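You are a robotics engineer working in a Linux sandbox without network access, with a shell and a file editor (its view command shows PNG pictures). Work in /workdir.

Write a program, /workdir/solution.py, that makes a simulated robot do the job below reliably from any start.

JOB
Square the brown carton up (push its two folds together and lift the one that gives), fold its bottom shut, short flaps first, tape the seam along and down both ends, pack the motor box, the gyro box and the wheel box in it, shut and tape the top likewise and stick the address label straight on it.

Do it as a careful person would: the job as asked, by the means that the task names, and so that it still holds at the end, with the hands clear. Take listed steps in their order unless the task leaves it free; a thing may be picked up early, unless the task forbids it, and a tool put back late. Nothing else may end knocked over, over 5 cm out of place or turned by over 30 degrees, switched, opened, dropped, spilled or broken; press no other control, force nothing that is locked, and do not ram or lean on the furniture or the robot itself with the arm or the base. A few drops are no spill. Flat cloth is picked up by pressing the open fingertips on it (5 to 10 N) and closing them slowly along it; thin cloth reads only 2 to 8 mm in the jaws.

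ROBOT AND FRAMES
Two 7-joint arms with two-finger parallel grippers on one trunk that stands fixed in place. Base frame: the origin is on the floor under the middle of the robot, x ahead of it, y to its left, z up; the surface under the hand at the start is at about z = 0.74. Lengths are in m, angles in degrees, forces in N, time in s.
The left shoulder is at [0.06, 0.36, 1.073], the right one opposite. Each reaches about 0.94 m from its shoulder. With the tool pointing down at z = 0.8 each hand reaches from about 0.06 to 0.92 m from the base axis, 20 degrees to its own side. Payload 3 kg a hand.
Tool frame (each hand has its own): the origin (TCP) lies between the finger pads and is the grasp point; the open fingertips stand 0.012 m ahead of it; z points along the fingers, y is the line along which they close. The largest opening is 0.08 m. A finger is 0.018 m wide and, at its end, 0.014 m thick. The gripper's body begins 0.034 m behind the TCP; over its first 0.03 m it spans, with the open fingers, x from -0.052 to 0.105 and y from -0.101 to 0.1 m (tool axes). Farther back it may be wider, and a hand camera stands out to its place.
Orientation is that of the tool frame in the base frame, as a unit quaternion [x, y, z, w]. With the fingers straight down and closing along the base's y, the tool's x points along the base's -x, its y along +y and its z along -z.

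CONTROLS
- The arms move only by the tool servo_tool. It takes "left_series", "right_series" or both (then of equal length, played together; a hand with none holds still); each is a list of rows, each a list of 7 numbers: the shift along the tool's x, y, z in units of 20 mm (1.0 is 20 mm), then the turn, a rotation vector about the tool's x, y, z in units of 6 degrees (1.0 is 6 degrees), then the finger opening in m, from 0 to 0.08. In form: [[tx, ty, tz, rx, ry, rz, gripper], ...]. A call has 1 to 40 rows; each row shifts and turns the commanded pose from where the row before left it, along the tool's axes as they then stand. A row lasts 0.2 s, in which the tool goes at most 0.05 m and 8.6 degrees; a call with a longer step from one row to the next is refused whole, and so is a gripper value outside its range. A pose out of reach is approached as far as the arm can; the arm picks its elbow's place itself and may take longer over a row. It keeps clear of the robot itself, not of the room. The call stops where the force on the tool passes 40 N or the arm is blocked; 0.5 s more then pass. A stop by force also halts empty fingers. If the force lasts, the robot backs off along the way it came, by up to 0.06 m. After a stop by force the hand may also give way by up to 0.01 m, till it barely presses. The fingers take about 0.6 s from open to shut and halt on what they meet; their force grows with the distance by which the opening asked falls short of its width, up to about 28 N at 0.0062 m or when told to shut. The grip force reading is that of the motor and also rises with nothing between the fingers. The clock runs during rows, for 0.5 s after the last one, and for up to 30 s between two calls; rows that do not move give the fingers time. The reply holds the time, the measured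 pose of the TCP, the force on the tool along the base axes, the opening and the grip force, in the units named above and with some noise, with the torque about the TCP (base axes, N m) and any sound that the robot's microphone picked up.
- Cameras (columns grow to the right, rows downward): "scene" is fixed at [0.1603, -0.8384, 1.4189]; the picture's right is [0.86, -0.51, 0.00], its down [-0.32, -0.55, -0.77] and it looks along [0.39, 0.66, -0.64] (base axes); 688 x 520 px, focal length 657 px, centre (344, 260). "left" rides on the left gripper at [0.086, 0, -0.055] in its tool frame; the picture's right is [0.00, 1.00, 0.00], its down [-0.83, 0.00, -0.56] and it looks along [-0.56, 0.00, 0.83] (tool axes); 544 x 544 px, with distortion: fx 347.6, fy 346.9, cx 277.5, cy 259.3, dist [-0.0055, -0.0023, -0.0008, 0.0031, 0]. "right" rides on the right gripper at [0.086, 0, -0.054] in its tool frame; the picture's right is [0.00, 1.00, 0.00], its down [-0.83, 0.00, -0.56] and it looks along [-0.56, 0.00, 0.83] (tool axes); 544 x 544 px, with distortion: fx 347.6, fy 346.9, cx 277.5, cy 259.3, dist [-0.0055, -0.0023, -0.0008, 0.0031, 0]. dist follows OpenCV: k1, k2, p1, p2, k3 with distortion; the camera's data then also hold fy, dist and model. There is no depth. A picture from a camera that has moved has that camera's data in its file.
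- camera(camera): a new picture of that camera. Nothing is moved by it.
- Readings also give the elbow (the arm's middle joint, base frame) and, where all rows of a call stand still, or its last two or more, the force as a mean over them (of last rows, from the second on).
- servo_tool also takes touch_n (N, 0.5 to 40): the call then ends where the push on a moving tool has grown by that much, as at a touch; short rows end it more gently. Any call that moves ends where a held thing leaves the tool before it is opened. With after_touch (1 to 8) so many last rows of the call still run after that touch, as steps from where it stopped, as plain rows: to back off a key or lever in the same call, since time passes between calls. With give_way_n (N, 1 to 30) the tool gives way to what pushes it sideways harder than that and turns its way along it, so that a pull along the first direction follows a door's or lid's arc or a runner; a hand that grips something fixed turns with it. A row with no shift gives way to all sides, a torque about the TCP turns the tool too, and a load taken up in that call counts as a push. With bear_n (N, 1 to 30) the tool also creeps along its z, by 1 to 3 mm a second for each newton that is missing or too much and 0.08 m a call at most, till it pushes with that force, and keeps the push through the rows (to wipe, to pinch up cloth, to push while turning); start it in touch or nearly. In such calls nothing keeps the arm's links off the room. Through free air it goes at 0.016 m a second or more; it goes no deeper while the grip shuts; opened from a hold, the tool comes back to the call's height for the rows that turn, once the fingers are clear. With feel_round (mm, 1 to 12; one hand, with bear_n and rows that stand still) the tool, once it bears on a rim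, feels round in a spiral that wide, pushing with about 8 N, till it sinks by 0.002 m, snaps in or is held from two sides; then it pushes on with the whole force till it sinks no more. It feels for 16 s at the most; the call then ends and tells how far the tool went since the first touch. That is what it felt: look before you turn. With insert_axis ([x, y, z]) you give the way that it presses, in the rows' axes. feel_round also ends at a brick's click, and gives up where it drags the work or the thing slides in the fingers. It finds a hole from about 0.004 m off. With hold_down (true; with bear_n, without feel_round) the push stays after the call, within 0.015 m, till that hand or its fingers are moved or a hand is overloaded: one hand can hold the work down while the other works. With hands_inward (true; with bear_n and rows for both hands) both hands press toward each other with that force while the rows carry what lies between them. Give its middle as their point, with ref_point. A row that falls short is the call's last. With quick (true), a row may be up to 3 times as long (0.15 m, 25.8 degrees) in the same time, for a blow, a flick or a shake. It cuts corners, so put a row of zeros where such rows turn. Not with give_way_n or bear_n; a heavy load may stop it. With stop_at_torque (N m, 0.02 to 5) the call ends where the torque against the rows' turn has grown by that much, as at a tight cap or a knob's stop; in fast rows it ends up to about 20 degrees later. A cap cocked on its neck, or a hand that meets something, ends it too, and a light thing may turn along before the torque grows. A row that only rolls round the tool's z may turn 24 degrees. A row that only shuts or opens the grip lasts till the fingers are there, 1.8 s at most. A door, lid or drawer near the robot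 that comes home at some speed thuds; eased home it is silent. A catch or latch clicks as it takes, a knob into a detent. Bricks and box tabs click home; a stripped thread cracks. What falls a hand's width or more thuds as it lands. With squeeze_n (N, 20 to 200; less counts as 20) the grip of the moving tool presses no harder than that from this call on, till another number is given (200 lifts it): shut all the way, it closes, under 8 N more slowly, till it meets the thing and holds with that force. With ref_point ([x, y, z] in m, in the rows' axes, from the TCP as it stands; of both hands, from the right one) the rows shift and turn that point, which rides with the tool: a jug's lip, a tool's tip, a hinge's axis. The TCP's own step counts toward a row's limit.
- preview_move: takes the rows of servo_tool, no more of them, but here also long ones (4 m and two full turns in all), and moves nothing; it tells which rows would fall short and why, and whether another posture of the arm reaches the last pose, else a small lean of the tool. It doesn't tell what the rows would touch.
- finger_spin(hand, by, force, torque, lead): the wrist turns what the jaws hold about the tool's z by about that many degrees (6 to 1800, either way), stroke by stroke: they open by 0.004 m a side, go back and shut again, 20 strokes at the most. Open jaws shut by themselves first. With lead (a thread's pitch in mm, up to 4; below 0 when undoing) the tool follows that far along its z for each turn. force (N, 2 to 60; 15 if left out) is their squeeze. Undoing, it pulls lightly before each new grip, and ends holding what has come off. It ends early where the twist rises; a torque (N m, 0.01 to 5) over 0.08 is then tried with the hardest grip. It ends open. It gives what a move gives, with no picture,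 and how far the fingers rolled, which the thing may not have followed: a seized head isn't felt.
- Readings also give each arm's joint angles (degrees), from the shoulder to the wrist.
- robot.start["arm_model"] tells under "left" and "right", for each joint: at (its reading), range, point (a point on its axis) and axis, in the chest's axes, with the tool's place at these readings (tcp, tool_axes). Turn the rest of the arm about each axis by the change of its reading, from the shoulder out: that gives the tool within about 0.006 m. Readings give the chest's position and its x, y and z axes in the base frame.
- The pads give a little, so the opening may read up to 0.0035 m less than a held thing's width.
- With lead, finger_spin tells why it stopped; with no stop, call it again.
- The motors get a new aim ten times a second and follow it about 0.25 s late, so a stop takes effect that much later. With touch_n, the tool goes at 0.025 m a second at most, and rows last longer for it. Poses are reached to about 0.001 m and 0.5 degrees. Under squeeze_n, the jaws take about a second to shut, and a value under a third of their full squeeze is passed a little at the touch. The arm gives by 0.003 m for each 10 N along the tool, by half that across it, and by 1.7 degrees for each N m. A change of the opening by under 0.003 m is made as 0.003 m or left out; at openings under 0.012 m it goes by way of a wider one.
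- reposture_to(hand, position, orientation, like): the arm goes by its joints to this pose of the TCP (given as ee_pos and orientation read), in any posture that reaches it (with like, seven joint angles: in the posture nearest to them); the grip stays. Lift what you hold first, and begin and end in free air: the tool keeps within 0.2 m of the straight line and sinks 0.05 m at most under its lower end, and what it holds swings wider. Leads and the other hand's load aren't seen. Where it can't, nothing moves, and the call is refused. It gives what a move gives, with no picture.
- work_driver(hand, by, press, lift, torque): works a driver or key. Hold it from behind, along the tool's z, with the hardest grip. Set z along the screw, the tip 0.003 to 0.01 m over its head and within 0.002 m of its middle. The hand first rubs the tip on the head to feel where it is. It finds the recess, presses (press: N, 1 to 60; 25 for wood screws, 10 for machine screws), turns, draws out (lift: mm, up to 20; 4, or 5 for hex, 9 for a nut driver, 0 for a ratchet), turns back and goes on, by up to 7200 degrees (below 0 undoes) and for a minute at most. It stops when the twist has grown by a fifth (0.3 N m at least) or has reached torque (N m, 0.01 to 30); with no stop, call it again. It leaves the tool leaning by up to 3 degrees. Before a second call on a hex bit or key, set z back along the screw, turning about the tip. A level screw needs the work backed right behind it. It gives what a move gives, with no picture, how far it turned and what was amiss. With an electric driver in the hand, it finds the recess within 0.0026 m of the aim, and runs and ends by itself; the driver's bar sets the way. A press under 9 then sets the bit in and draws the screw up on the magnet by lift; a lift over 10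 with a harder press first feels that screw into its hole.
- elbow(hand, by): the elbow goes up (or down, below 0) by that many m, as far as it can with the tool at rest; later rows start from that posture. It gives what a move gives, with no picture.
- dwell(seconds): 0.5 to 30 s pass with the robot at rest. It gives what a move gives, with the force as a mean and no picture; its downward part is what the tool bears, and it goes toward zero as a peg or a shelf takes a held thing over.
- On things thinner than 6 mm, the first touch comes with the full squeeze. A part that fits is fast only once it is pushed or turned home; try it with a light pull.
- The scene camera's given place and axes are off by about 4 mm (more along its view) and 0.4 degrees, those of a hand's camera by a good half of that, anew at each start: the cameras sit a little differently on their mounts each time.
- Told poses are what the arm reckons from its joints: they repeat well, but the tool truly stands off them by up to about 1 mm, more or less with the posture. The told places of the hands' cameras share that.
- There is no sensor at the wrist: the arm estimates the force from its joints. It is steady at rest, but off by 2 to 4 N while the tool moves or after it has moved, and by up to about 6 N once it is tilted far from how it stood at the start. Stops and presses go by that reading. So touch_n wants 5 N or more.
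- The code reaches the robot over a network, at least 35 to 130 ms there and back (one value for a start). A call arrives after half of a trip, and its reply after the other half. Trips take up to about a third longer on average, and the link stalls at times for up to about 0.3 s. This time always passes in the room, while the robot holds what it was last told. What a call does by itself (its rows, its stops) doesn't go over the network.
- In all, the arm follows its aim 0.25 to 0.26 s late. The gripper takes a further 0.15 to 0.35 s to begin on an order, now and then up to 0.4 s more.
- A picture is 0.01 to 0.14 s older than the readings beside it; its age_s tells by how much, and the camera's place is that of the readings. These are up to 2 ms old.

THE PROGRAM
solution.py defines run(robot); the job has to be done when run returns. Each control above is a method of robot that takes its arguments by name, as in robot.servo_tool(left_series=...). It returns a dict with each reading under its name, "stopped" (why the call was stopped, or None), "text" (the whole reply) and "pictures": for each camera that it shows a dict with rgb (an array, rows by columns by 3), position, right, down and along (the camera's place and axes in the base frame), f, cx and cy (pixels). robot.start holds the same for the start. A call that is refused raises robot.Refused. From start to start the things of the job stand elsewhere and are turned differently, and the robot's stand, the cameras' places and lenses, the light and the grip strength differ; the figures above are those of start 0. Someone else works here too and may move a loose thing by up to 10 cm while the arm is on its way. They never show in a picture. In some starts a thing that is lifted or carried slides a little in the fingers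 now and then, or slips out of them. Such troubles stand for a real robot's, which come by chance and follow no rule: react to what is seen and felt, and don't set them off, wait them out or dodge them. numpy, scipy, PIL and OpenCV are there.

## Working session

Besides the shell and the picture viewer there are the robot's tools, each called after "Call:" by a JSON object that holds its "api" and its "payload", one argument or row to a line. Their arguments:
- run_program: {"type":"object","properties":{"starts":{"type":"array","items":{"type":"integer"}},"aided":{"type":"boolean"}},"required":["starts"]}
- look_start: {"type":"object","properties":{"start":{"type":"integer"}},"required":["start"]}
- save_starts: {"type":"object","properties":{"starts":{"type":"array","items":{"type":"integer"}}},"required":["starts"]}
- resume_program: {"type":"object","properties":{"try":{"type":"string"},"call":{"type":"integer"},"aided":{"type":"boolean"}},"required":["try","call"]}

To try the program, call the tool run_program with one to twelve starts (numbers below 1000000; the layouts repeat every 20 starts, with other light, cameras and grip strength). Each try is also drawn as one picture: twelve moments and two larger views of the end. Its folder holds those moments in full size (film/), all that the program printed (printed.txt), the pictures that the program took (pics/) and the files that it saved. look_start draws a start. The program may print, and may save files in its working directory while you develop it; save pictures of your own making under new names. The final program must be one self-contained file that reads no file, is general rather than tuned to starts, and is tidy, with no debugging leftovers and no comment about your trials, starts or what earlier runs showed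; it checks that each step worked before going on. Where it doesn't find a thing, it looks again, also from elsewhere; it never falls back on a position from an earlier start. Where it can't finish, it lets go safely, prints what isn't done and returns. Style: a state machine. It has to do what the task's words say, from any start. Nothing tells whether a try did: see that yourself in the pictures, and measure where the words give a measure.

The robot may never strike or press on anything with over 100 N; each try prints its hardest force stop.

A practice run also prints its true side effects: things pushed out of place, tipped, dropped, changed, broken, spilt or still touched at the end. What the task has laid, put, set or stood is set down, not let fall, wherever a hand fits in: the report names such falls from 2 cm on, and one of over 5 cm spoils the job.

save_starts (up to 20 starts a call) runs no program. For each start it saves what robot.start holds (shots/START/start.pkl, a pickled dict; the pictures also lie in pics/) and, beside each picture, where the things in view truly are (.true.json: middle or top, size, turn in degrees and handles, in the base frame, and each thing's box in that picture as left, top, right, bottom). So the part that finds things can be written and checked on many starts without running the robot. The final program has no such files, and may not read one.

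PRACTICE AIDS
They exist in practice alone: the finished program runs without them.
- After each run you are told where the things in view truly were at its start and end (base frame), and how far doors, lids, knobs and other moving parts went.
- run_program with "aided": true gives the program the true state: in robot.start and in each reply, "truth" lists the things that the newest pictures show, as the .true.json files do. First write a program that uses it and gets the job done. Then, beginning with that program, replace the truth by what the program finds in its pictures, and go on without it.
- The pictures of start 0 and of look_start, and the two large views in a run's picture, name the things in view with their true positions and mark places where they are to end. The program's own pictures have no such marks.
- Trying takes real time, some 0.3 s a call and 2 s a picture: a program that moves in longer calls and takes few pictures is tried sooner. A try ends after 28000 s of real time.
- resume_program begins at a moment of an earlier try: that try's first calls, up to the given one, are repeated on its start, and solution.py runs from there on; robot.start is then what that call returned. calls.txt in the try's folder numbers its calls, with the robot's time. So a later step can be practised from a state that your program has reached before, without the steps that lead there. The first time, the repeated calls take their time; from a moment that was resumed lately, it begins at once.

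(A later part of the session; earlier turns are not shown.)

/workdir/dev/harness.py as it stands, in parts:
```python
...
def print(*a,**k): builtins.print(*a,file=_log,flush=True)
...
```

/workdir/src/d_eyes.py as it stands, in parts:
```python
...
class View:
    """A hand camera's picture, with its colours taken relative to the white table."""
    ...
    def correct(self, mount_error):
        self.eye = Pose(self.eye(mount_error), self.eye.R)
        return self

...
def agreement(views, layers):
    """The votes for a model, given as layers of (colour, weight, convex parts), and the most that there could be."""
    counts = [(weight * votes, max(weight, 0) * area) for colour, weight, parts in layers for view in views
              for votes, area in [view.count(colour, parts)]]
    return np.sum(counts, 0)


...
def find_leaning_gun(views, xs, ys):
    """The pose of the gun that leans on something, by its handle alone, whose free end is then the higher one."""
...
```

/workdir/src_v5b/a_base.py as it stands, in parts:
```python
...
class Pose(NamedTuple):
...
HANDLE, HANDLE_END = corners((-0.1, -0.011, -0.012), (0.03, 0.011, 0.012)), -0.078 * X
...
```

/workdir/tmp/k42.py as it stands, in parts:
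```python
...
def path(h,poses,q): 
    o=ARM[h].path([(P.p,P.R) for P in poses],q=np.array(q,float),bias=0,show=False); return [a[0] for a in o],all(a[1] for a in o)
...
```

```bash
cd /workdir; cat dev/harness.py; cat dev/extra_stage.py; grep -n "find_gun\|Trouble\|put_gun_back" runs/164_start354/log.txt | head -40
```

```text
# ================= dev harness
import pickle, glob, builtins, sys, os, traceback, time as _time
np.set_printoptions(suppress=True,linewidth=200,precision=4)
_log=open('log.txt','w')
def print(*a,**k): builtins.print(*a,file=_log,flush=True)
class Spy:
    def __init__(s,r): s.r=r; s.start=r.start; s.n=0; s.state=''; s.T={}
    def __getattr__(s,k):
        f=getattr(s.r,k)
        if not callable(f) or k in('preview_move','Refused'): return f
        def g(*a,**kw):
            s.n+=1; r=f(*a,**kw); s.reply=r
            if k=='camera':
                T={t['name'].replace('brown carton','C').strip():t for t in r.get('truth',[]) if 'centre' in t}
                pic=r['pictures'][kw['camera']]
                if getattr(s,'keep',True):
                    os.makedirs('data',exist_ok=True)
                    c=kw['camera']; A=s.job.arms; s.T.update(T); s.last=T
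                    pickle.dump(dict(T=T,state=s.state,cam=c,hand=tuple(A.pose(c)) if c in HANDS else None,gap=A.gap(c) if c in HANDS else 0,err=s.job.mount_errors.get(c),white=s.job.whites.get(c),carton=tuple(s.job.carton or ()),pic={k:v for k,v in pic.items() if k!='rgb'},png=cv2.imencode('.png',pic['rgb'])[1]),open('data/%03d_%s_%s.pkl'%(s.n,s.state,kw['camera']),'wb'))
            else:
                extra=[l for l in r['text'].split('\n') if ('out of reach' in l or 'itself' in l)]
                odd=[l for l in r['text'].split('\n') if l.strip() and not re.match(r'(time_s|left_|right_|chest |(left|right) joints allow|stopped|heard|stops so far)',l) and l not in extra]
                if odd:
                    fr=[f.name+':'+str(f.lineno) for f in traceback.extract_stack() if hasattr(Job,f.name) and f.name not in('run','step')]
                    print('   ODD',s.n,k,'>'.join(fr),' | '.join(odd)[:260])
                    if any('lean' in l or 'struck' in l for l in odd): joints(s.job)
                if r['stopped'] and 'changed by' not in r['stopped']: print('   STOP',s.n,r['stopped'][:300])
                snd=[r[k] for k in r if 'heard' in k and r[k] and (VERB or str(r[k]).replace('rip','').strip(', '))]
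                if snd and getattr(s,'sounds',True): print('   SOUND',s.n,snd)
                if extra: print('   NOTE',s.n,str(extra)[:300])
            return r
        return g
def tline(T):
    s=''
    for n,t in sorted(T.items()):
        if n.startswith('C ') and 'now' in t and abs(t['now'])>1.6 and n not in('C back wall',) and not(n=='C right wall' and 'C left wall' in T): s+=' %s=%g'%(''.join(w[0] for w in n.split()[1:]),t['now'])
    if 'C' in T: s+=' | C %s yaw %s tilt %s'%(T['C']['centre'],T['C']['yaw'],T['C']['tilt'])
    return s
def peek(job,*cams,tag=''):
    L=job.arms.reading; f=lambda v,n:' '.join('%.*f'%(n,x) for x in v); T={}
    job.robot.keep=False
    for c in (cams or ('left','right')):
        if c: T.update({t['name'].replace('brown carton','C').strip():t for t in job.robot.camera(camera=c).get('truth',[]) if 'centre' in t})
    job.robot.keep=True
    print('  %d t=%.0f %s'%(job.robot.n,L['time_s'],tag),*['%s[%s] F[%s] g%.1f j4=%.0f|'%(h[0],f(L[h+'_ee_pos'],3),f(L[h+'_ft_force'],0),1000*L[h+'_finger_gap'],L[h+'_joint angles'][3]) for h in HANDS],*[L[k] for k in L if 'heard' in k],tline(T))
    return T
def joints(job):
    L=job.arms.reading
    for h in HANDS: print('     ',h[0],np.round(L[h+'_joint angles']).astype(int),'elbow',np.round(L[h+'_elbow'],2))
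def plain(o):
    if isinstance(o,Pose): return ('__pose__',o.p,o.R)
    if isinstance(o,Counter): return o
    if isinstance(o,dict): return {k:plain(v) for k,v in o.items()}
    if type(o) in(list,tuple): return type(o)(plain(v) for v in o)
    if type(o).__name__ in('Room',): return ('__obj__',type(o).__name__,plain(o.__dict__))
    return o
def unplain(o):
    if type(o) is tuple and len(o)==3 and isinstance(o[0],str):
        if o[0]=='__pose__': return Pose(o[1],o[2])
        if o[0]=='__obj__': x=object.__new__(globals()[o[1]]); x.__dict__.update(unplain(o[2])); return x
    if isinstance(o,Counter): return o
    if isinstance(o,dict): return {k:unplain(v) for k,v in o.items()}
    if type(o) in(list,tuple): return type(o)(unplain(v) for v in o)
    return o
def mark(job,name):
    L=job.arms.reading
    job.arms.dwell(0.5); L=job.arms.reading
    pickle.dump(dict(t=L['time_s'],p=np.r_[L['left_ee_pos'],L['right_ee_pos']],state=name,n=job.robot.n,
        job=plain({k:v for k,v in job.__dict__.items() if k not in('robot','arms') and not callable(v) or isinstance(v,Pose)}),arms=plain(dict(aim=job.arms.aim,opening=job.arms.opening))),open('ck_%03d_%s.pkl'%(job.robot.n,name),'wb'))
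    print('==',name,'call',job.robot.n,'t=%.0f'%L['time_s']); job.robot.state=name
def resume(job):
    st=job.robot.start
    if st['time_s']==0: return None
    key=np.r_[st['left_ee_pos'],st['right_ee_pos']]
    hint=open('/workdir/dev/hint').read().strip() if os.path.exists('/workdir/dev/hint') else ''
    for f in sorted(glob.glob('/workdir/runs/%s'%hint if hint else '/workdir/runs/*/ck_*_*.pkl'),reverse=True):
        c=pickle.load(open(f,'rb'))
        if hint: print('dt',c['t']-st['time_s'],c['p']-key)
        if hint or 'job' in c and abs(c['t']-st['time_s'])<0.35 and np.abs(c['p']-key).max()<0.0015:
            job.__dict__.update(unplain(c['job'])); job.arms.__dict__.update(unplain(c['arms'])); job.robot.n=c['n']; print('resumed',f); job.robot.state=c['state']
            if job.room: job.room.__dict__.setdefault('sizes',dict(BOXES)); job.room.__dict__.setdefault('gun_away',c['state'] in('tape','put_gun_back'))
            if 'stacks' not in c['job']: job.stacks[-1]=sum(BOXES[n][2] for n in('motor box','gyro box') if 'pack the '+n in job.done)
            return getattr(job,c['state'])
    raise RuntimeError('no checkpoint')
_take=Job.tape
def tape(self):
    print('      r [grip force]',self.arms.reading['right_finger_force']); return _take(self)
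Job.tape=tape
_flg=find_leaning_gun
def find_leaning_gun(views,*a):
    t=_time.process_time(); g=_flg(views,*a); T=SPY[0].T.get('red tape gun',{})
    print('   LEANING handle pt',g(-0.042*X),'yaw %.0f slant %.0f'%(g.yaw,-math.degrees(math.asin(g.R[2,0]))),'q%.2f'%QUAL[0],'true',T.get('handles'),T.get('centre'),T.get('yaw'),T.get('tilt'),'%.1fs'%(_time.process_time()-t)); return g
def inhand(self,tag):
    self.robot.keep=False; T={t['name']:t for c in('right','scene') for t in self.robot.camera(camera=c).get('truth',[])}; self.robot.keep=True
    g=T.get('red tape gun'); H=self.arms.pose(RIGHT)
    if g:
        a,b=H.inverse()(g['centre']),H.inverse()(g['handles'][0]); d=vec(*g['centre'])-vec(*g['handles'][0])
        print('     ',tag,'handle pt',np.round(1e3*b),'dist %.1f'%(1e3*np.linalg.norm(b)),'centre',np.round(1e3*a),'world dir',np.round(unit(d),2),'gap %.1f F %.1f z %.3f'%(1e3*self.arms.gap(RIGHT),self.arms.reading['right_finger_force'],H.p[2]))
    else: print('     ',tag,'unseen')
def watched(f):
    def g(self,*a):
        o=self.arms.order
        def order(c,**k):
            o(c,**k)
            if self.arms.holds(RIGHT): inhand(self,'%d'%self.robot.n)
        self.arms.order=order
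        try: f(self,*a)
        finally: del self.arms.order
    return g
Job.lift_gun=watched(Job.lift_gun); Job.lay_gun_down=watched(Job.lay_gun_down)
TRIALS=[0]; SEED=int(open('/workdir/dev/seed').read()); RNG=np.random.default_rng(SEED); NTR=3
def check_tape(self):
    if TRIALS[0]>=NTR: return None
    self.see_carton(); self.arms.park(); self.take_gun(); return self.put_gun_back
Job.check_tape=check_tape
Job.tape=lambda self:self.put_gun_back
_pgb=Job.put_gun_back
def put_gun_back(self):
    A=self.arms; U=RNG.uniform
    if A.holds(RIGHT):
        TRIALS[0]+=1; self.visits.clear(); self.troubles.clear(); c=self.carton
        for _ in range(300):
            ph,ps=U(-25,25),c.yaw-90+U(-10,55); pt=c(vec(U(-0.03,0.06),-0.071,LID+0.016)); sx=U(-0.08,-0.05)
            g=min((put(sx*X,pt,turned(Z,ps)@turned(Y,th)@turned(X,ph)) for th in range(5,70)),key=lambda g:abs(g(GUN_OUTLINE)[:,2].min()-TABLE-0.005))
            P=g@GUN_GRIP; th=-math.degrees(math.asin(g.R[2,0]))
            if self.room.clearance(g(GUN_OUTLINE))[0]>0.004 and self.room.clearance(P(hand_points(0.05)),also=[shut_carton(c)])[0]>0.002 and strain(RIGHT,P)<0.002 and stretch(RIGHT,P)[0]==0: break
        A.park([LEFT])
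        try:
            A.travel({RIGHT:P.shifted(0.03*Z)},height=1.1); A.move({RIGHT:[P]},step=0.01)
        except Trouble as e: print('staging',e)
        A.grip(RIGHT,0.045); A.dwell(2)
        try: A.shift([RIGHT],-0.08*A.aim[RIGHT].R[:,2],step=0.02)
        except Trouble as e: print('staging',e)
        print('#### LEAN',TRIALS[0],np.round([th,ph,ps]),'home',self.room.gun.p,round(self.room.gun.yaw))
    return _pgb(self)
Job.put_gun_back=put_gun_back
49:== put_gun_back call 182 t=388
51:put_gun_back: the tape gun was not found
55:== find_gun call 190 t=397
69:== find_gun call 218 t=455
83:== find_gun call 250 t=530
116:== put_gun_back call 324 t=633
118:put_gun_back: the tape gun has moved
122:== find_gun call 332 t=642
136:== find_gun call 359 t=693
150:== find_gun call 390 t=761
186:== put_gun_back call 466 t=870
188:put_gun_back: the tape gun was not found
192:== find_gun call 474 t=880
199:find_gun: the tape gun was not found
203:== find_gun call 490 t=900
210:find_gun: the tape gun was not found
214:== find_gun call 505 t=919
221:find_gun: the tape gun was not found
225:== find_gun call 520 t=936
232:find_gun: the tape gun was not found
236:== find_gun call 535 t=952
243:find_gun: the tape gun was not found
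```

```bash
cd /workdir; ls runs/164_start354/data | tail -32 | tr '\n' ' '; cat tmp/leafend.py | head -12; cat dev/truth.py | head -80
```

```text
421_check_tape_left.pkl 423_check_tape_right.pkl 426_check_tape_left.pkl 428_check_tape_right.pkl 431_check_tape_left.pkl 433_check_tape_right.pkl 440_hold_shut_left.pkl 442_hold_shut_right.pkl 449_hold_shut_right.pkl 453_take_gun_right.pkl 456_take_gun_right.pkl 470_put_gun_back_right.pkl 477_find_gun_left.pkl 479_find_gun_right.pkl 482_find_gun_left.pkl 484_find_gun_right.pkl 493_find_gun_left.pkl 495_find_gun_right.pkl 498_find_gun_left.pkl 500_find_gun_right.pkl 508_find_gun_left.pkl 510_find_gun_right.pkl 513_find_gun_left.pkl 515_find_gun_right.pkl 523_find_gun_left.pkl 525_find_gun_right.pkl 528_find_gun_left.pkl 530_find_gun_right.pkl 538_find_gun_left.pkl 540_find_gun_right.pkl 543_find_gun_left.pkl 545_find_gun_right.pkl import runpy,os,glob,json,cv2,sys
os.chdir('/tmp'); G=runpy.run_path('/workdir/solution.py'); globals().update({k:v for k,v in G.items() if k!='print'})
def views(run):
    V=[]; wh={}
    for f in sorted(glob.glob(run+'/pics/*.json')):
        b=os.path.basename(f)
        if b.startswith('000') or 'true' in b: continue
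        c=json.load(open(f)); c['rgb']=cv2.imread(f[:-5]+'.png')[...,::-1].copy()
        E=np.column_stack([c[a] for a in('right','down','along')])
        M=np.column_stack([vec(0,1,0),vec(-0.83,0,-0.56),vec(-0.56,0,0.83)])
        R=E@M.T; hand=Pose(vec(*c['position'])-R@vec(0.086,0,-0.055),R)
        h=b.split('_')[1]; v=View(c,hand,0.08,wh.get(h)); wh[h]=v.white; V.append(v)

SPY=[None]; QUAL=[0]
_fit=fit
def fit(*a):
    r=_fit(*a); QUAL[0]=r[1]; return r
def _wrap(name,report):
    f=globals()[name]
    def g(*a,**k):
        try: r=f(*a,**k)
        except Trouble as e: print('   %d %s: %s q%.2f'%(SPY[0].n,name,e,QUAL[0])); raise
        T={}
        for v in a[0]: T.update(getattr(v,'T',{}))
        print('   %d %s'%(SPY[0].n,report(r,T,*a)))
        return r
    globals()[name]=g
def _shape(P,T,views,shape,*a):
    n=shape.name; e=''
    try:
        if n=='carton': t=T['C']; Q=place(*t['centre'][:2],TABLE,t['yaw'])@place(0.069,0,0)
        elif n=='tape gun': t=T['red tape gun']; Q=place(*t['centre'][:2],GUN_HEIGHT,t['yaw'])@place(-0.0523,-0.0173,0)
        elif n=='label feeder': t=T['address label']; Q=place(*t['centre'][:2],0.815,t['yaw']+90)@place(0.038,0,0)
        elif n=='label': t=T['address label']; Q=place(*t['centre'][:2],0.833,t['yaw']+90)
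        else: t=T[n]; Q=place(*t['centre'],t['yaw'])
        e='err '+perr(P,Q,shape.period)
    except KeyError: pass
    q=agreement(views,[(c,w,[P(p) for p in ps]) for c,w,ps in shape.layers])
    if SPY[0].state in('find_gun','find_box'): e='votes %.0f'%q[0]
    return '%s at %.3f %.3f %.0f %s q%.2f'%(n,*P.p[:2],P.yaw,e,q[0]/max(q[1],1))
def _tube(r,T,*a):
    e=''
    try: Q,sh=true_tube(T); e='err %s (%.1f)'%(perr(r[0],Q),sh)
    except Exception: pass
    return 'tube at %.3f %.3f %.0f shear %.1f %s q%.2f'%(*r[0].p[:2],r[0].yaw,r[1],e,QUAL[0])
def _carton(r,T,*a):
    e=''; fs=lambda d:' '.join('%.0f'%x for x in d.values())
    try: Q,fl=true_carton(T,r[0]); e='(%s) err %s sh %s'%(fs(fl),perr(r[0],Q),T.get('C left wall',{}).get('now'))
    except Exception: pass
    return 'carton at %.3f %.3f %.0f flaps %s %s q%.2f'%(*r[0].p[:2],r[0].yaw,fs(r[1]),e,QUAL[0])
_wrap('fit_shape',_shape); _wrap('find_tube',_tube); _wrap('find_carton',_carton); _wrap('is_taped',lambda r,*a:'taped %s'%r)
_picture=Job.picture
def picture(self,hand):
    v=_picture(self,hand); v.T=self.robot.last; g=v.T.get('red tape gun')
    if g and hand==RIGHT and self.arms.holds(RIGHT):
        a,b=1e3*v.hand.inverse()(g['centre'])-vec(-35,17,0),1e3*v.hand.inverse()(g["handles"][0])-vec(59,0,0)
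        if max(np.abs(a).max(),np.abs(b).max())>2.5: print('   gun in hand',np.round(a),np.round(b))
    return v
Job.picture=picture
_leave=Roller.leave
def leave(self): print('   roller skew %.0f slid %.1f gap %.1f'%(self.skew,1e3*self.slid,1e3*self.arms.gap(RIGHT))); _leave(self)
Roller.leave=leave
_cc=Job.check_clamp
def cc(self):
    if self.arms.squeeze()<0.005: print('   squeeze %.1f'%(1e3*self.arms.squeeze()))
    _cc(self)
Job.check_clamp=cc
VERB=False
def run(robot):
    job=Job(Spy(robot)); job.robot=job.arms.robot; SPY[0]=job.robot; job.robot.job=job; state=resume(job); first=state is not None; state=state or job.survey
    stop=open('/workdir/dev/stop').read().split()
    try:
        while state:
            if not first: mark(job,state.__name__)
            if state.__name__ in stop and not first: break
            first=False; n=sum(job.troubles.values())
            state=job.step(state)
            if sum(job.troubles.values())>n:
                peek(job,'scene','left','right'); joints(job)
                if 'trouble' in stop: break
        else: job.let_go()
    except Exception as e: print('FAIL',traceback.format_exc()[-700:])
    print('end',job.robot.n,job.arms.reading['time_s'],'not done:',[s for s in STEPS if s not in job.done])
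_fih=find_slip
def find_slip(view,name,body,w):
    r=_fih(view,name,body,w); e=''
    if name in view.T: e='true %s tilt %s'%(np.round(1e3*(view.hand.inverse()(view.T[name]['centre'])-body.mean(0)),1),view.T[name].get('tilt'))
    if name!='red' or r.angle_to(twist(Z,0))>1.2: print('   in hand',name,np.round(1e3*(r(body)-body).mean(0),1),round(r.angle_to(twist(Z,0)),1),'q%.2f'%QUAL[0],e)
    return r

_search=Job.search
def search(self,name,shapes,*a):
```

```bash
cd /workdir; cat src/e_room.py | sed -n 150,365p
```

```text
        """The way of the flat carton to where both hands can get at its folds."""
        flat, sheet = level(flat), footprint(FLAT_LENGTH, FLAT_WIDTH)
        body = underside(sheet, swept(place(0, 0, TABLE), [beside_both_folds(), *backing_off(0.014)[:2]], 0.04))
        feet = np.vstack([footprint(FLAT_LENGTH - 0.01, 0.05), footprint(FLAT_LENGTH + 0.025, 0.03)])

        def dislike(shifts, yaw):
            x, y = shifts.T[:2]
            cramped = (np.maximum(0.44 + 0.002 * max(-95 - yaw, 0) - x, 0) + np.maximum(x - 0.6, 0)
                       + np.maximum(np.abs(y + 0.21) - 0.11, 0))
            effort = np.linalg.norm(shifts - flat.p, axis=1) + 0.002 * abs(wrap(yaw - flat.yaw))
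            return 0.04 * effort + 0.3 * cramped + 4e-5 * max(abs(yaw - TIP_YAW) - 7, 0)

        here, = self.places(body, feet, flat.p[None], [flat.yaw], dislike, tidying)
        plans = [Plan([], here.points, here.score + 0.002)] if -124 < flat.yaw < -36 else []
        lies_free = self.judge(flat(sheet), ORIGIN[None], SCANT, False)[0]
        for plan in self.places(body, feet, grid((0.42, 0.6), (-0.32, -0.1)), range(-122, -36, 5), dislike, tidying, 40):
            goal = plan.way[0]
            for way in ([goal], [Pose(goal.p, flat.R), goal], [Pose(flat.p, goal.R), goal]):
                trail = np.vstack([pose(sheet) for pose in between([flat, *way])])
                squeeze = self.judge(trail, ORIGIN[None], SCANT, False)[0] - lies_free
                plans.append(Plan(way, underside(plan.points, trail), plan.score + min(squeeze, 0) / 2 - 1e-4 * len(way)))
        return max(plans, key=lambda plan: plan.score)

    def place_to_tip(self, tube, tidying=False):
        """Where the tube is taken from the sides: as it lies, if that will do."""
        tube, sheet = level(tube), footprint(0.1, FLAT_WIDTH)
        body = underside(sheet, swept(place(0, 0, ON_SIDE), [tube_clamp(0), tube_clamp(0.018)], CLAMP_OPENING))
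        dislike = lambda shifts, yaw: awkward_tip(shifts, yaw) + 0.02 * np.linalg.norm(shifts - tube.p, axis=1)
        feet = sheet * vec(1, 0.5, 1)
        best, = self.places(body, feet, grid((0.45, 0.58), (-0.3, -0.06)), TIP_YAWS, dislike, tidying)
        here, = self.places(body, feet, tube.p[None], [tube.yaw], dislike, tidying)
        return here if here.score > best.score - 0.008 else best

    def place_to_stand(self, tidying=False):
        """Where the tube is stood on its top flaps and can be turned round."""
        body = underside(footprint(0.11, 0.08), circle(0.125) + TABLE * Z,
                         swept(place(0, 0, ON_FLAPS) @ twist(X, -90), [tube_clamp(0), tube_clamp(0.018)], CLAMP_OPENING))
        dislike = lambda shifts, yaw: awkward_tip(shifts, yaw) + 0.02 * np.linalg.norm(shifts - WORK_MIDDLE, axis=1)
        return self.places(body, circle(0.115), grid((0.45, 0.58), (-0.31, -0.06)), TIP_YAWS, dislike, tidying)[0]

    def bench(self, end, tidying=False):
        """Where the carton stands while that end is shut and taped."""
        carton = place(0, 0, ON_FLAPS if end == "bottom" else ON_BOTTOM)
        gun = np.vstack([ROLL + circle(ROLL_RADIUS) + side * 0.029 * Z for side in (-1, 1)] + [ROLLER + circle(0.012)])
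        gun = np.vstack([gun, GUN_GRIP(hand_points(0.022))])
        clouds = [footprint(0.1, 0.072), (carton @ gun_at(LENGTH + 0.028, LID - TAIL, FAR_LEAN))(gun)]
        if end == "bottom":
            clouds += [circle(0.125) + TABLE * Z,
                       swept(carton @ twist(Y, 180), [side_clamp(-45, 0), side_clamp(-45, 0.02)], 0.06)]
        else:
            beats = [side_clamp(30, 0), side_clamp(30, 0.02), on_long_flaps(-75), in_long_flaps(-85)]
            clouds += [swept(carton, beats, 0.06)]
        hand_work = [Block(self.gun, (0.04, 0.102), 0.0)]
        if end == "top":
            hand_work.append(Block(self.feeder @ place(-0.155, -0.015, 0), (0.095, 0.045), 0.0))
        left_wrist, gun_grip = across_seam(0)(-0.3 * Z), (self.gun @ GUN_GRIP).p
        right_wrist = gun_grip + 0.088 * unit((SHOULDER[RIGHT] - gun_grip) * (X + Y))

        def dislike(shifts, yaw):
            x, y = (shifts - WORK_MIDDLE).T[:2]
            spare = yaw - handy_yaw(shifts)
            askew = 0.0008 * np.maximum(np.abs(spare) - 2, 0) + 0.004 * np.maximum(-spare - (3 if end == "bottom" else 8), 0)
            near_end, handle_end, far_stack = (np.hypot(*(shifts + turned(Z, yaw) @ (ahead * X) - SHOULDER[hand]).T[:2])
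                                               for hand, ahead in ((RIGHT, -LENGTH), (RIGHT, -0.34), (LEFT, 0.029)))
            cramped = (np.maximum(0.35 - near_end, 0) + 0.3 * np.maximum(-0.045 - x, 0)
                       + (1 if end == "bottom" else 0.2) * np.maximum(0.163 - handle_end, 0))
            wrists_apart = np.hypot(*(shifts + turned(Z, yaw) @ left_wrist - right_wrist).T[:2])
            arms_crossed = (np.maximum(0.67 * x - 0.77 * y + 0.0036 * yaw - 0.175, 0)
                            + np.maximum((0.275 if end == "bottom" else 0.255) - wrists_apart, 0))
            stretched = np.maximum(far_stack - 0.775, 0)
            in_the_way = sum(ENOUGH - block.clearance(twist(Z, yaw)(clouds[0]), shifts) for block in hand_work)
            return askew + cramped + arms_crossed + 2 * stretched * (end == "top") + in_the_way + 0.03 * np.hypot(x, y)

        shifts = grid((0.45, 0.58), (-0.31, -0.05))
        return self.places(underside(*clouds), footprint(0.11, 0.08), shifts, range(-6, 28, 3), dislike, tidying)[0]

    def grasps(self, name, box, carton, shifts=ORIGIN[None]):
        """Both ways round to take that box, each with the hand's clearance for each of the shifts."""
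        size, found = self.sizes[name], []
        for frame in (box, box @ twist(Z, 180)):
            hand = place(*frame.p[:2], TABLE + size[2] / 2, frame.yaw) @ box_grip(size)
            clear = self.clearance(underside(hand(hand_points(size[1] + GRASP_SLACK))), shifts,
                                   self.box_blocks(name) + [open_carton(carton)])
            found.append((hand, clear - strain(LEFT, hand.shifted(shifts.mean(0))) - stretch(LEFT, hand, shifts)))
        return found

    def grasp(self, name, carton):
        hand, clear = max(self.grasps(name, self.boxes[name], carton), key=lambda grasp: grasp[1][0])
        return hand, clear[0]

    def box_in_the_way(self, flat):
        """Of the boxes that would hinder the work or cannot be taken, the first that has a good way out, and that slide."""
        square = self.place_to_square(flat, True)
        later = [self.place_to_tip([flat, *square.way][-1] @ TUBE_ON_FLAT, True), self.place_to_stand(True),
                 self.bench("bottom", True), self.bench("top", True)]
        needed, carton = np.vstack([plan.points for plan in later]), later[-1].way[0]
        sheet = level(flat)(footprint(FLAT_LENGTH, FLAT_WIDTH))
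        hindering = [name for name, block in zip(self.boxes, self.box_blocks())
                     if min(block.clearance(needed)[0], self.grasp(name, carton)[1] + 0.002) < SCANT
                     or block.clearance(square.points)[0] < min(SCANT, block.clearance(sheet)[0] - 0.002)]
        keep_clear, obstacle = underside(needed, square.points), Block(flat, (FLAT_LENGTH, FLAT_WIDTH), 0.011)
        slides = [(name, slide) for name in hindering if (slide := self.shift_of(name, carton, keep_clear, obstacle))]
        return max(slides, key=lambda entry: min(entry[1].merit, ENOUGH), default=None)

    def box_hemmed_in(self, name, carton):
        """How to shift that box, if it cannot be taken where it lies."""
        if self.grasp(name, carton)[1] < SCANT / 2:
            return self.shift_of(name, carton, level(carton)(footprint(0.1, 0.072)), open_carton(carton))
        return None

    def shift_of(self, name, carton, keep_clear, obstacle):
        """The way to slide a box to where it is out of the way and can be taken, with the touch and opening for it."""
        size, box = self.sizes[name], level(self.boxes[name])
        body, blocks = footprint(*size[:2] / 2), self.box_blocks(name) + [obstacle]
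        shifts = grid((box.p[0] - 0.16, box.p[0] + 0.16), (box.p[1] - 0.08, box.p[1] + 0.16))

        def clearance(turn):
            return np.min([self.clearance(turn(body), shifts, blocks), self.on_table(turn(body), shifts),
                           Block(turn, size[:2] / 2, size[2]).clearance(keep_clear, -shifts),
                           np.maximum(*(clear for _, clear in self.grasps(name, turn, carton, shifts)))], 0)

        if stretch(LEFT, Pose(self.boxes[name].p, DOWN))[0] > FULL_REACH - STRETCHED:
            touches = [*touches_on(size), *far_touches_on(size)]
            return self.best_slide(LEFT, box, body, touches, blocks, shifts, clearance, turns=[0])
        return self.best_slide(LEFT, box, body, touches_on(size), blocks, shifts, clearance)

    def gun_hemmed_in(self, rest, gun, carton):
        """How to drag the fallen gun, if it cannot be taken as it is. Dragged sideways, a standing gun tips over."""
        gun, take = level(gun), at_handle_end(rest).shifted(TABLE * Z)
        body, hand = underside(GUN_RESTS[rest](GUN_OUTLINE) + TABLE * Z), underside(take(hand_points(GUN_OPENING)))
        blocks, width = self.box_blocks() + [shut_carton(carton)], 0.09 if rest in LYING else 0.04
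        shifts = np.vstack([gun.p, grid((gun.p[0] - 0.2, gun.p[0] + 0.12), (gun.p[1] - 0.2, gun.p[1] + 0.12))[::3]])

        def promise(turn, shifts):
            if rest not in LYING:
                return np.abs(gun.inverse()(shifts)[:, 1]) - 0.08
            hands = [turn.shifted(shift) @ take for shift in shifts]
            awkward = [strain(RIGHT, pose) + apart(pose, within_reach(RIGHT, pose)) for pose in hands]
            return self.clearance(turn(hand), shifts, blocks) - awkward

        def clearance(turn):
            follows_turn = ENOUGH + np.linalg.norm(shifts - gun.p, axis=1) - turn.angle_to(gun) / 300
            return np.min([self.clearance(turn(body), shifts, blocks), self.on_table(circle(0.04), shifts),
                           promise(turn, shifts), follows_turn], 0)

        if promise(twist(Z, gun.yaw), shifts[:1])[0] < SCANT / 2:
            top = vec(width, width, GUN_RESTS[rest](ROLL_RIMS)[:, 2].max())
            return self.best_slide(RIGHT, gun, body, touches_on(top), blocks, shifts, clearance)
        return None

    def grasp_of_leaning_gun(self, gun, carton):
        """The better way round to take it by the end of its handle."""
        def merit(hand):
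            return self.clearance(hand(hand_points(GUN_OPENING)), also=[shut_carton(carton)])[0] - strain(RIGHT, hand)

        return max((Pose(gun(HANDLE_END), level(gun).R @ leaning(camera, 12, camera)) for camera in (X, -X)), key=merit)

    def best_slide(self, hand, start, body, touches, blocks, shifts, clearance, turns=range(-90, 91, 15)):
        """The way to slide a body to where the clearance for its turn is good, with the best of those touches."""
        touches = [(touch, opening, underside(touch(hand_points(opening)))) for touch, opening in touches]
        goals, options = [], []
        for by in turns:
            turn = twist(Z, start.yaw + by)
            score = worth(clearance(turn)) - 0.06 * np.linalg.norm(shifts - start.p, axis=1) - 5e-5 * abs(by)
            goals += [(score[i], turn.shifted(shifts[i])) for i in np.argsort(-score)[:6]]
        lies_free = min(self.clearance(start(body), also=blocks)[0], SCANT)
        for score, goal in goals:
            way = [start, *between([start, goal])]
            trail = self.clearance(np.vstack([pose(body) for pose in way]), also=blocks)[0] - lies_free
            for touch, opening, outline in touches:
                clear = self.clearance(np.vstack([pose(outline) for pose in way[::3] + way[-1:]]), also=blocks)[0]
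                if clear > SCANT / 2:
                    clear -= max(strain(hand, pose @ touch) + stretch(hand, pose @ touch)[0] for pose in (start, goal))
                    merit = score + 10 * min(trail, 0) + worth(min(clear, 0.01)) + 0.04 * opening - 0.01 * touch.R[2, 2]
                    options.append(Slide(merit, [start, goal], touch, opening))
        return max(options, key=lambda option: option.merit, default=None)


GUN_OUTLINE = np.vstack([ROLL_RIMS, frame_points(HANDLE[0], HANDLE[-1], 0.015),
                         frame_points((0.13, -0.044, -0.028), (0.203, -0.02, 0.028), 0.015)])
WORK_MIDDLE = vec(0.52, -0.17, 0)
TIP_YAW = -92  # of the tube when it is tipped
TIP_YAWS = TIP_YAW - 6, TIP_YAW, TIP_YAW + 6
TUBE_ON_FLAT = place(-0.03, 0, ON_SIDE - TABLE)


def handy_yaw(points):
    """The yaw of a seam there from which on the right arm has room for the gun at its near end."""
    x, y = (points - WORK_MIDDLE).T[:2]
    return 16 - 115 * x + 55 * y - 180 * y ** 2


def awkward_tip(shifts, yaw):
    """How much the wrists are cramped when they tip the tube there."""
    x, y = shifts.T[:2]
    outside = np.maximum(0.47 - x, 0) + np.maximum(x - 0.58, 0) + np.maximum(np.abs(y + 0.17) - 0.12, 0)
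    return 0.4 * outside + 0.0015 * np.maximum(np.abs(yaw - TIP_YAW - 35 * (y + 0.19)) - 6, 0)


def strain(hand, pose):
    """A cost, as a loss of clearance, for a wrist far from the middle of its range."""
    angle = abs(wrist_angle(hand, pose)[0] - WRIST_MIDDLE)
    return 1e-5 * angle + 0.002 * max(angle - 135, 0)


def stretch(hand, pose, shifts=ORIGIN[None]):
    """By how much the arm would have to reach too far, for each of the shifts."""
    return np.maximum(np.linalg.norm(pose(WRIST) + shifts - SHOULDER[hand], axis=1) - STRETCHED, 0)


def open_carton(carton):
    return Block(carton, (0.102, 0.128), 0.16)


def shut_carton(carton):
    return Block(carton, (0.102, 0.075), carton.p[2] + LID + 0.003 - TABLE)
```

```bash
cd /workdir; mkdir -p tmp/b; cat src/a_base.py src/b_arms.py src/c_moves.py src/d_eyes.py src/e_room.py src/f_job.py > tmp/b/v6.py
cat > tmp/lean_off.py <<'P'
import runpy,os,glob,cv2,pickle,time
os.chdir('/tmp'); G=runpy.run_path('/workdir/tmp/b/v6.py'); globals().update({k:v for k,v in G.items() if k!='print'})
np.set_printoptions(suppress=True,precision=3)
def load(f):
    d=pickle.load(open(f,'rb')); pic=dict(d['pic']); pic['rgb']=cv2.imdecode(d['png'],1)
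    v=View(pic,Pose(*d['hand']),d['gap'],d['white']); v.correct(d['err']); v.rgb=pic['rgb']; v.T=d['T']; return v
fs=sorted(glob.glob('/workdir/runs/164_start354/data/*find_gun*'))
fs=[f for f in fs if int(os.path.basename(f)[:3])>=477]
rows=[]
for k in range(0,len(fs),4):
    V=[load(f) for f in fs[k:k+4]]
    T={}
    for v in V: T.update(v.T)
    t=time.process_time()
    try:
        g=find_leaning_gun(V,(0.33,0.85),(-0.75,0))
        a,b=agreement(V,[('red',1,[g(HANDLE)])])
        print(g(-0.042*X),'yaw %.0f slant %.0f'%(g.yaw,-math.degrees(math.asin(g.R[2,0]))),'q %.2f'%(a/b),'%.1fs'%(time.process_time()-t),{k:T['red tape gun'].get(k) for k in('handles','centre','yaw','tilt')})
    except Trouble as e: print(e); g=None
    if k==0:
        for v in V:
            im=np.ascontiguousarray(v.rgb[...,::-1])
            rows.append(im)
        cv2.imwrite('/workdir/tmp/m.png',np.vstack([np.hstack(rows[:2]),np.hstack(rows[2:])]))
P
python3 tmp/lean_off.py; grep -n "HANDLE\b\|HANDLE_END\|def leaning\|def at_handle_end\|def over_handle_end\|def laying_down\|GUN_RESTS\|^GUN =" src/*.py | head -30
```

```text
[ 0.54  -0.231  0.88 ] yaw -44 slant 36 q 0.77 0.6s {'handles': [[0.542, -0.233, 0.881]], 'centre': [0.584, -0.293, 0.821], 'yaw': -43.0, 'tilt': 135}
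[ 0.539 -0.233  0.881] yaw -44 slant 37 q 0.76 0.6s {'handles': [[0.542, -0.233, 0.881]], 'centre': [0.584, -0.293, 0.821], 'yaw': -43.0, 'tilt': 135}
[ 0.541 -0.232  0.88 ] yaw -44 slant 36 q 0.79 0.7s {'handles': [[0.542, -0.233, 0.881]], 'centre': [0.584, -0.293, 0.821], 'yaw': -43.0, 'tilt': 135}
[ 0.54  -0.232  0.88 ] yaw -44 slant 36 q 0.77 0.6s {'handles': [[0.542, -0.233, 0.881]], 'centre': [0.584, -0.293, 0.821], 'yaw': -43.0, 'tilt': 135}
[ 0.54  -0.233  0.884] yaw -46 slant 35 q 0.75 0.6s {'handles': [[0.542, -0.233, 0.881]], 'centre': [0.584, -0.293, 0.821], 'yaw': -43.0, 'tilt': 135}
src/a_base.py:139:HANDLE, HANDLE_END = corners((-0.1, -0.011, -0.012), (0.03, 0.011, 0.012)), -0.078 * X
src/a_base.py:146:GUN_RESTS = {name: put(ROLL, height * Z, turned(Y, pitch) @ turned(X, roll)) for name, height, pitch, roll in (
src/c_moves.py:15:def leaning(push, degrees, camera):
src/c_moves.py:177:def at_handle_end(rest):
src/c_moves.py:180:    return Pose(GUN_RESTS[rest](HANDLE_END) + 0.003 * Z, leaning(camera, 12, camera))
src/c_moves.py:183:def over_handle_end(ahead, rise, lean):
src/c_moves.py:184:    return Pose(HANDLE_END + vec(ahead, 0, rise), leaning(-X, lean, -X))
src/c_moves.py:187:def laying_down():
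src/c_moves.py:189:    length = NOSE[0] - HANDLE_END[0]
src/d_eyes.py:202:GUN = Shape("tape gun", GUN_HEIGHT, [("red", 1, [HANDLE, CORE])], ROLL + 0.026 * Z, 0.037, 0.5)
src/d_eyes.py:227:    roll, red = ROLL_RIMS, [HANDLE]
src/d_eyes.py:229:        red = [HANDLE, CORE]
src/d_eyes.py:231:        roll, red = roll[roll[:, 1] > 0.038], [np.minimum(HANDLE, 0.013), CORE[CORE[:, 1] > 0.038] * vec(1, 1, -1)]
src/d_eyes.py:232:    mark = vec(*GUN_RESTS[rest](roll.mean(0))[:2], 0.055)
src/d_eyes.py:233:    return Shape("tape gun", TABLE, placed(GUN_RESTS[rest], [("warm", 1, [roll]), ("red", 2, red)]), mark, 0.035, 0.4)
src/d_eyes.py:431:        return put(HANDLE.mean(0), vec(x, y, z), turned(Z, yaw) @ turned(Y, abs(slant)))
src/d_eyes.py:434:        return [("red", 1, [pose(*values)(HANDLE)])]
src/d_eyes.py:448:    grip = GUN_GRIP @ Pose(ORIGIN, find_slip(view, "red", GUN_GRIP.inverse()(HANDLE), [Y]).R.T)
src/e_room.py:279:        body, hand = underside(GUN_RESTS[rest](GUN_OUTLINE) + TABLE * Z), underside(take(hand_points(GUN_OPENING)))
src/e_room.py:296:            top = vec(width, width, GUN_RESTS[rest](ROLL_RIMS)[:, 2].max())
src/e_room.py:305:        return max((Pose(gun(HANDLE_END), level(gun).R @ leaning(camera, 12, camera)) for camera in (X, -X)), key=merit)
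src/e_room.py:328:GUN_OUTLINE = np.vstack([ROLL_RIMS, frame_points(HANDLE[0], HANDLE[-1], 0.015),
src/f_job.py:530:        room, shapes = self.room, {rest: fallen_gun_shape(rest) for rest in GUN_RESTS}
src/f_job.py:533:        lies, self.fallback = gun @ GUN_RESTS[rest], self.find_gun
```

```bash
cd /workdir; grep -n "^==" runs/166_start367/log.txt | tail -30; ls runs | tail -30; cat dev/seed; sed -n 130,160p src/a_base.py; sed -n 10,25p src/c_moves.py; sed -n 150,200p src/c_moves.py
```

```text
34:== tape call 152 t=313
38:== put_gun_back call 180 t=370
41:== check_tape call 193 t=396
44:== turn_over call 204 t=409
45:== splay call 220 t=455
47:== pack call 232 t=486
52:== pack call 257 t=528
57:== pack call 281 t=570
62:== fold_short_flaps call 305 t=609
64:== fold_long_flaps call 321 t=648
66:== hold_shut call 337 t=698
69:== take_gun call 350 t=727
72:== tape call 360 t=746
80:== put_gun_back call 368 t=758
84:== check_tape call 380 t=785
93:== hold_shut call 404 t=806
96:== take_gun call 418 t=836
99:== tape call 428 t=854
108:== put_gun_back call 461 t=918
111:== check_tape call 474 t=948
120:== hold_shut call 498 t=968
123:== take_gun call 512 t=997
126:== tape call 522 t=1015
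133:== put_gun_back call 549 t=1071
135:== check_tape call 560 t=1100
138:== take_label call 571 t=1112
140:== stick_label call 591 t=1149
141:== release_label call 594 t=1158
142:== press_label call 602 t=1177
143:== check_label call 611 t=1206
164_start350
164_start351
164_start352
164_start353
164_start354
164_start355
164_start356
164_start357
164_start358
164_start359
165_start360
165_start361
165_start362
165_start363
165_start364
165_start365
165_start366
165_start367
165_start368
165_start369
166_start364
166_start367
167_start367
168_start367
169_start364
170_start367
171_start354
172_start354
173_start367
174_start367
1
ON_SIDE, ON_FLAPS, ON_BOTTOM = TABLE + 0.071, TABLE + 0.113, TABLE + LID  # heights of that middle
FLAT_LENGTH, FLAT_WIDTH = LENGTH + WIDTH, 0.1115

BOXES = {"motor box": vec(0.068, 0.048, 0.036), "gyro box": vec(0.060, 0.042, 0.026),
         "wheel box": vec(0.086, 0.045, 0.030)}
FLOOR, STACK = 2 * BOARD - LID, 0.07  # in the carton's frame, and how high boxes may be stacked on it

# The gun's frame lies in its handle, x toward the roller, y toward the roll.
GUN_HEIGHT = TABLE + 0.029
HANDLE, HANDLE_END = corners((-0.1, -0.011, -0.012), (0.03, 0.011, 0.012)), -0.078 * X
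ROLLER, ROLLER_RADIUS = vec(0.194, -0.033, 0), 0.012
NOSE = vec(0.2025, -0.0415, -0.028)
CREEP = 0.00033  # of the hanging gun out of the jaws, for each degree that it is levered in them
ROLL, ROLL_RADIUS = vec(0.0875, 0.0265, 0), 0.055
ROLL_RIMS = np.vstack([ROLL + circle(ROLL_RADIUS, 24) + side * 0.025 * Z for side in (-1, 1)])
# How the gun may come to rest, in a frame on the table under its roll, with x toward its nose.
GUN_RESTS = {name: put(ROLL, height * Z, turned(Y, pitch) @ turned(X, roll)) for name, height, pitch, roll in (
    ("upright", 0.029, 0, 0), ("on its back", 0.029, -4, 180),
    ("on its rim", 0.055, -22, -90), ("on its nose", 0.055, 50, -90), ("on its edge", 0.059, -6, 90))}
LYING = "upright", "on its back"
TAIL = 0.052  # of tape down each end

LEAFLET_LEAN, LEAFLET_WIDTH, LEAFLET_TOP = 29.5, 0.42, TABLE + 0.265


class Trouble(Exception):
    """A step did not go as it should."""


class OutOfReach(Trouble):
    """A hand fell short of a pose."""
LIGHT_SQUEEZE, BOX_SQUEEZE, FULL_SQUEEZE = 20, 24, 200
FLAT_ANGLE, OVERBEND = 2, 131  # of the end walls: in the flat carton, and from where they spring back to square
FAR_LEAN = 5  # of the gun at the carton's far end


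def leaning(push, degrees, camera):
    """Fingers down and tipped toward push; camera tells the side on which the camera rides."""
    return axes(push * sin(degrees) - Z * cos(degrees), camera)


def at(frame, beats):
    """Turns a list of {hand: pose in that frame} into {hand: list of poses in the base frame}."""
    return {hand: [frame @ beat[hand] for beat in beats] for hand in beats[0]}


def at_left_fold(x, z):
def in_carton(end, height):
    """A hand between the short flaps, toward that end (1 is far, -1 near), its camera toward the other."""
    return Pose(vec(0.029 * end, 0, height), axes(-Z, -end * X))


def across_seam(rise):
    """The left fingertips on both long flaps, near the robot's end, the wrist away from the right arm."""
    push = vec(cos(50), -sin(50), 0)
    return put(NEAR_EDGE, vec(-0.06, 0, LID + rise), leaning(push, 30, -push))


def across_far_end(rise):
    """The right fingertips on both long flaps alike, so that they don't turn the carton."""
    return put(NEAR_EDGE, vec(0.07, 0, LID + rise), leaning(-X, 30, -X))


def beside_seam(rise):
    """The left fingertips on the left edge of the lid, out of the gun's way."""
    return put(NEAR_EDGE, vec(-0.01, 0.058, LID + rise), leaning(-Y, 30, Y))


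def gun_raised(gun, grip):
    """The hand's way while it raises the lying gun about its nose; held level, the gun would tip in the fingers."""
    way = [gun @ put(NOSE, NOSE, turned(vec(cos(30), sin(30), 0), angle)) @ grip for angle in range(0, 56, 5)]
    return way[:4] + [within_reach(RIGHT, pose) for pose in way[4:] + [way[-1].shifted(vec(-0.06, 0, 0.08))]]


def at_handle_end(rest):
    """The hand on the lying gun, such that the gun's plate faces the camera once it hangs there."""
    camera = -X if rest == "upright" else X
    return Pose(GUN_RESTS[rest](HANDLE_END) + 0.003 * Z, leaning(camera, 12, camera))


def over_handle_end(ahead, rise, lean):
    return Pose(HANDLE_END + vec(ahead, 0, rise), leaning(-X, lean, -X))


def laying_down():
    """The hand's shifts while the gun, hanging by its handle's end, swings about its nose from the touch on."""
    length = NOSE[0] - HANDLE_END[0]
    return [length * vec(sin(10) - sin(angle), 0, cos(angle) - cos(10)) for angle in span(10, 45, 5)]


def gun_at(x, z, lean, skew=0.0):
    """The gun with its roller there, running toward the robot, its handle leaning back by that angle.

    The farther it leans, the more of the skew turns it to the left, about the roller's right end.
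    """
    nose, roll = -Z * cos(lean) - X * sin(lean), X * cos(lean) - Z * sin(lean)
    R = turned(Z, skew * ramp(lean, -10, -45)) @ np.column_stack([nose, roll, np.cross(nose, roll)])
    return put(ROLLER + 0.025 * Z, vec(x, -0.025, z), R)
```

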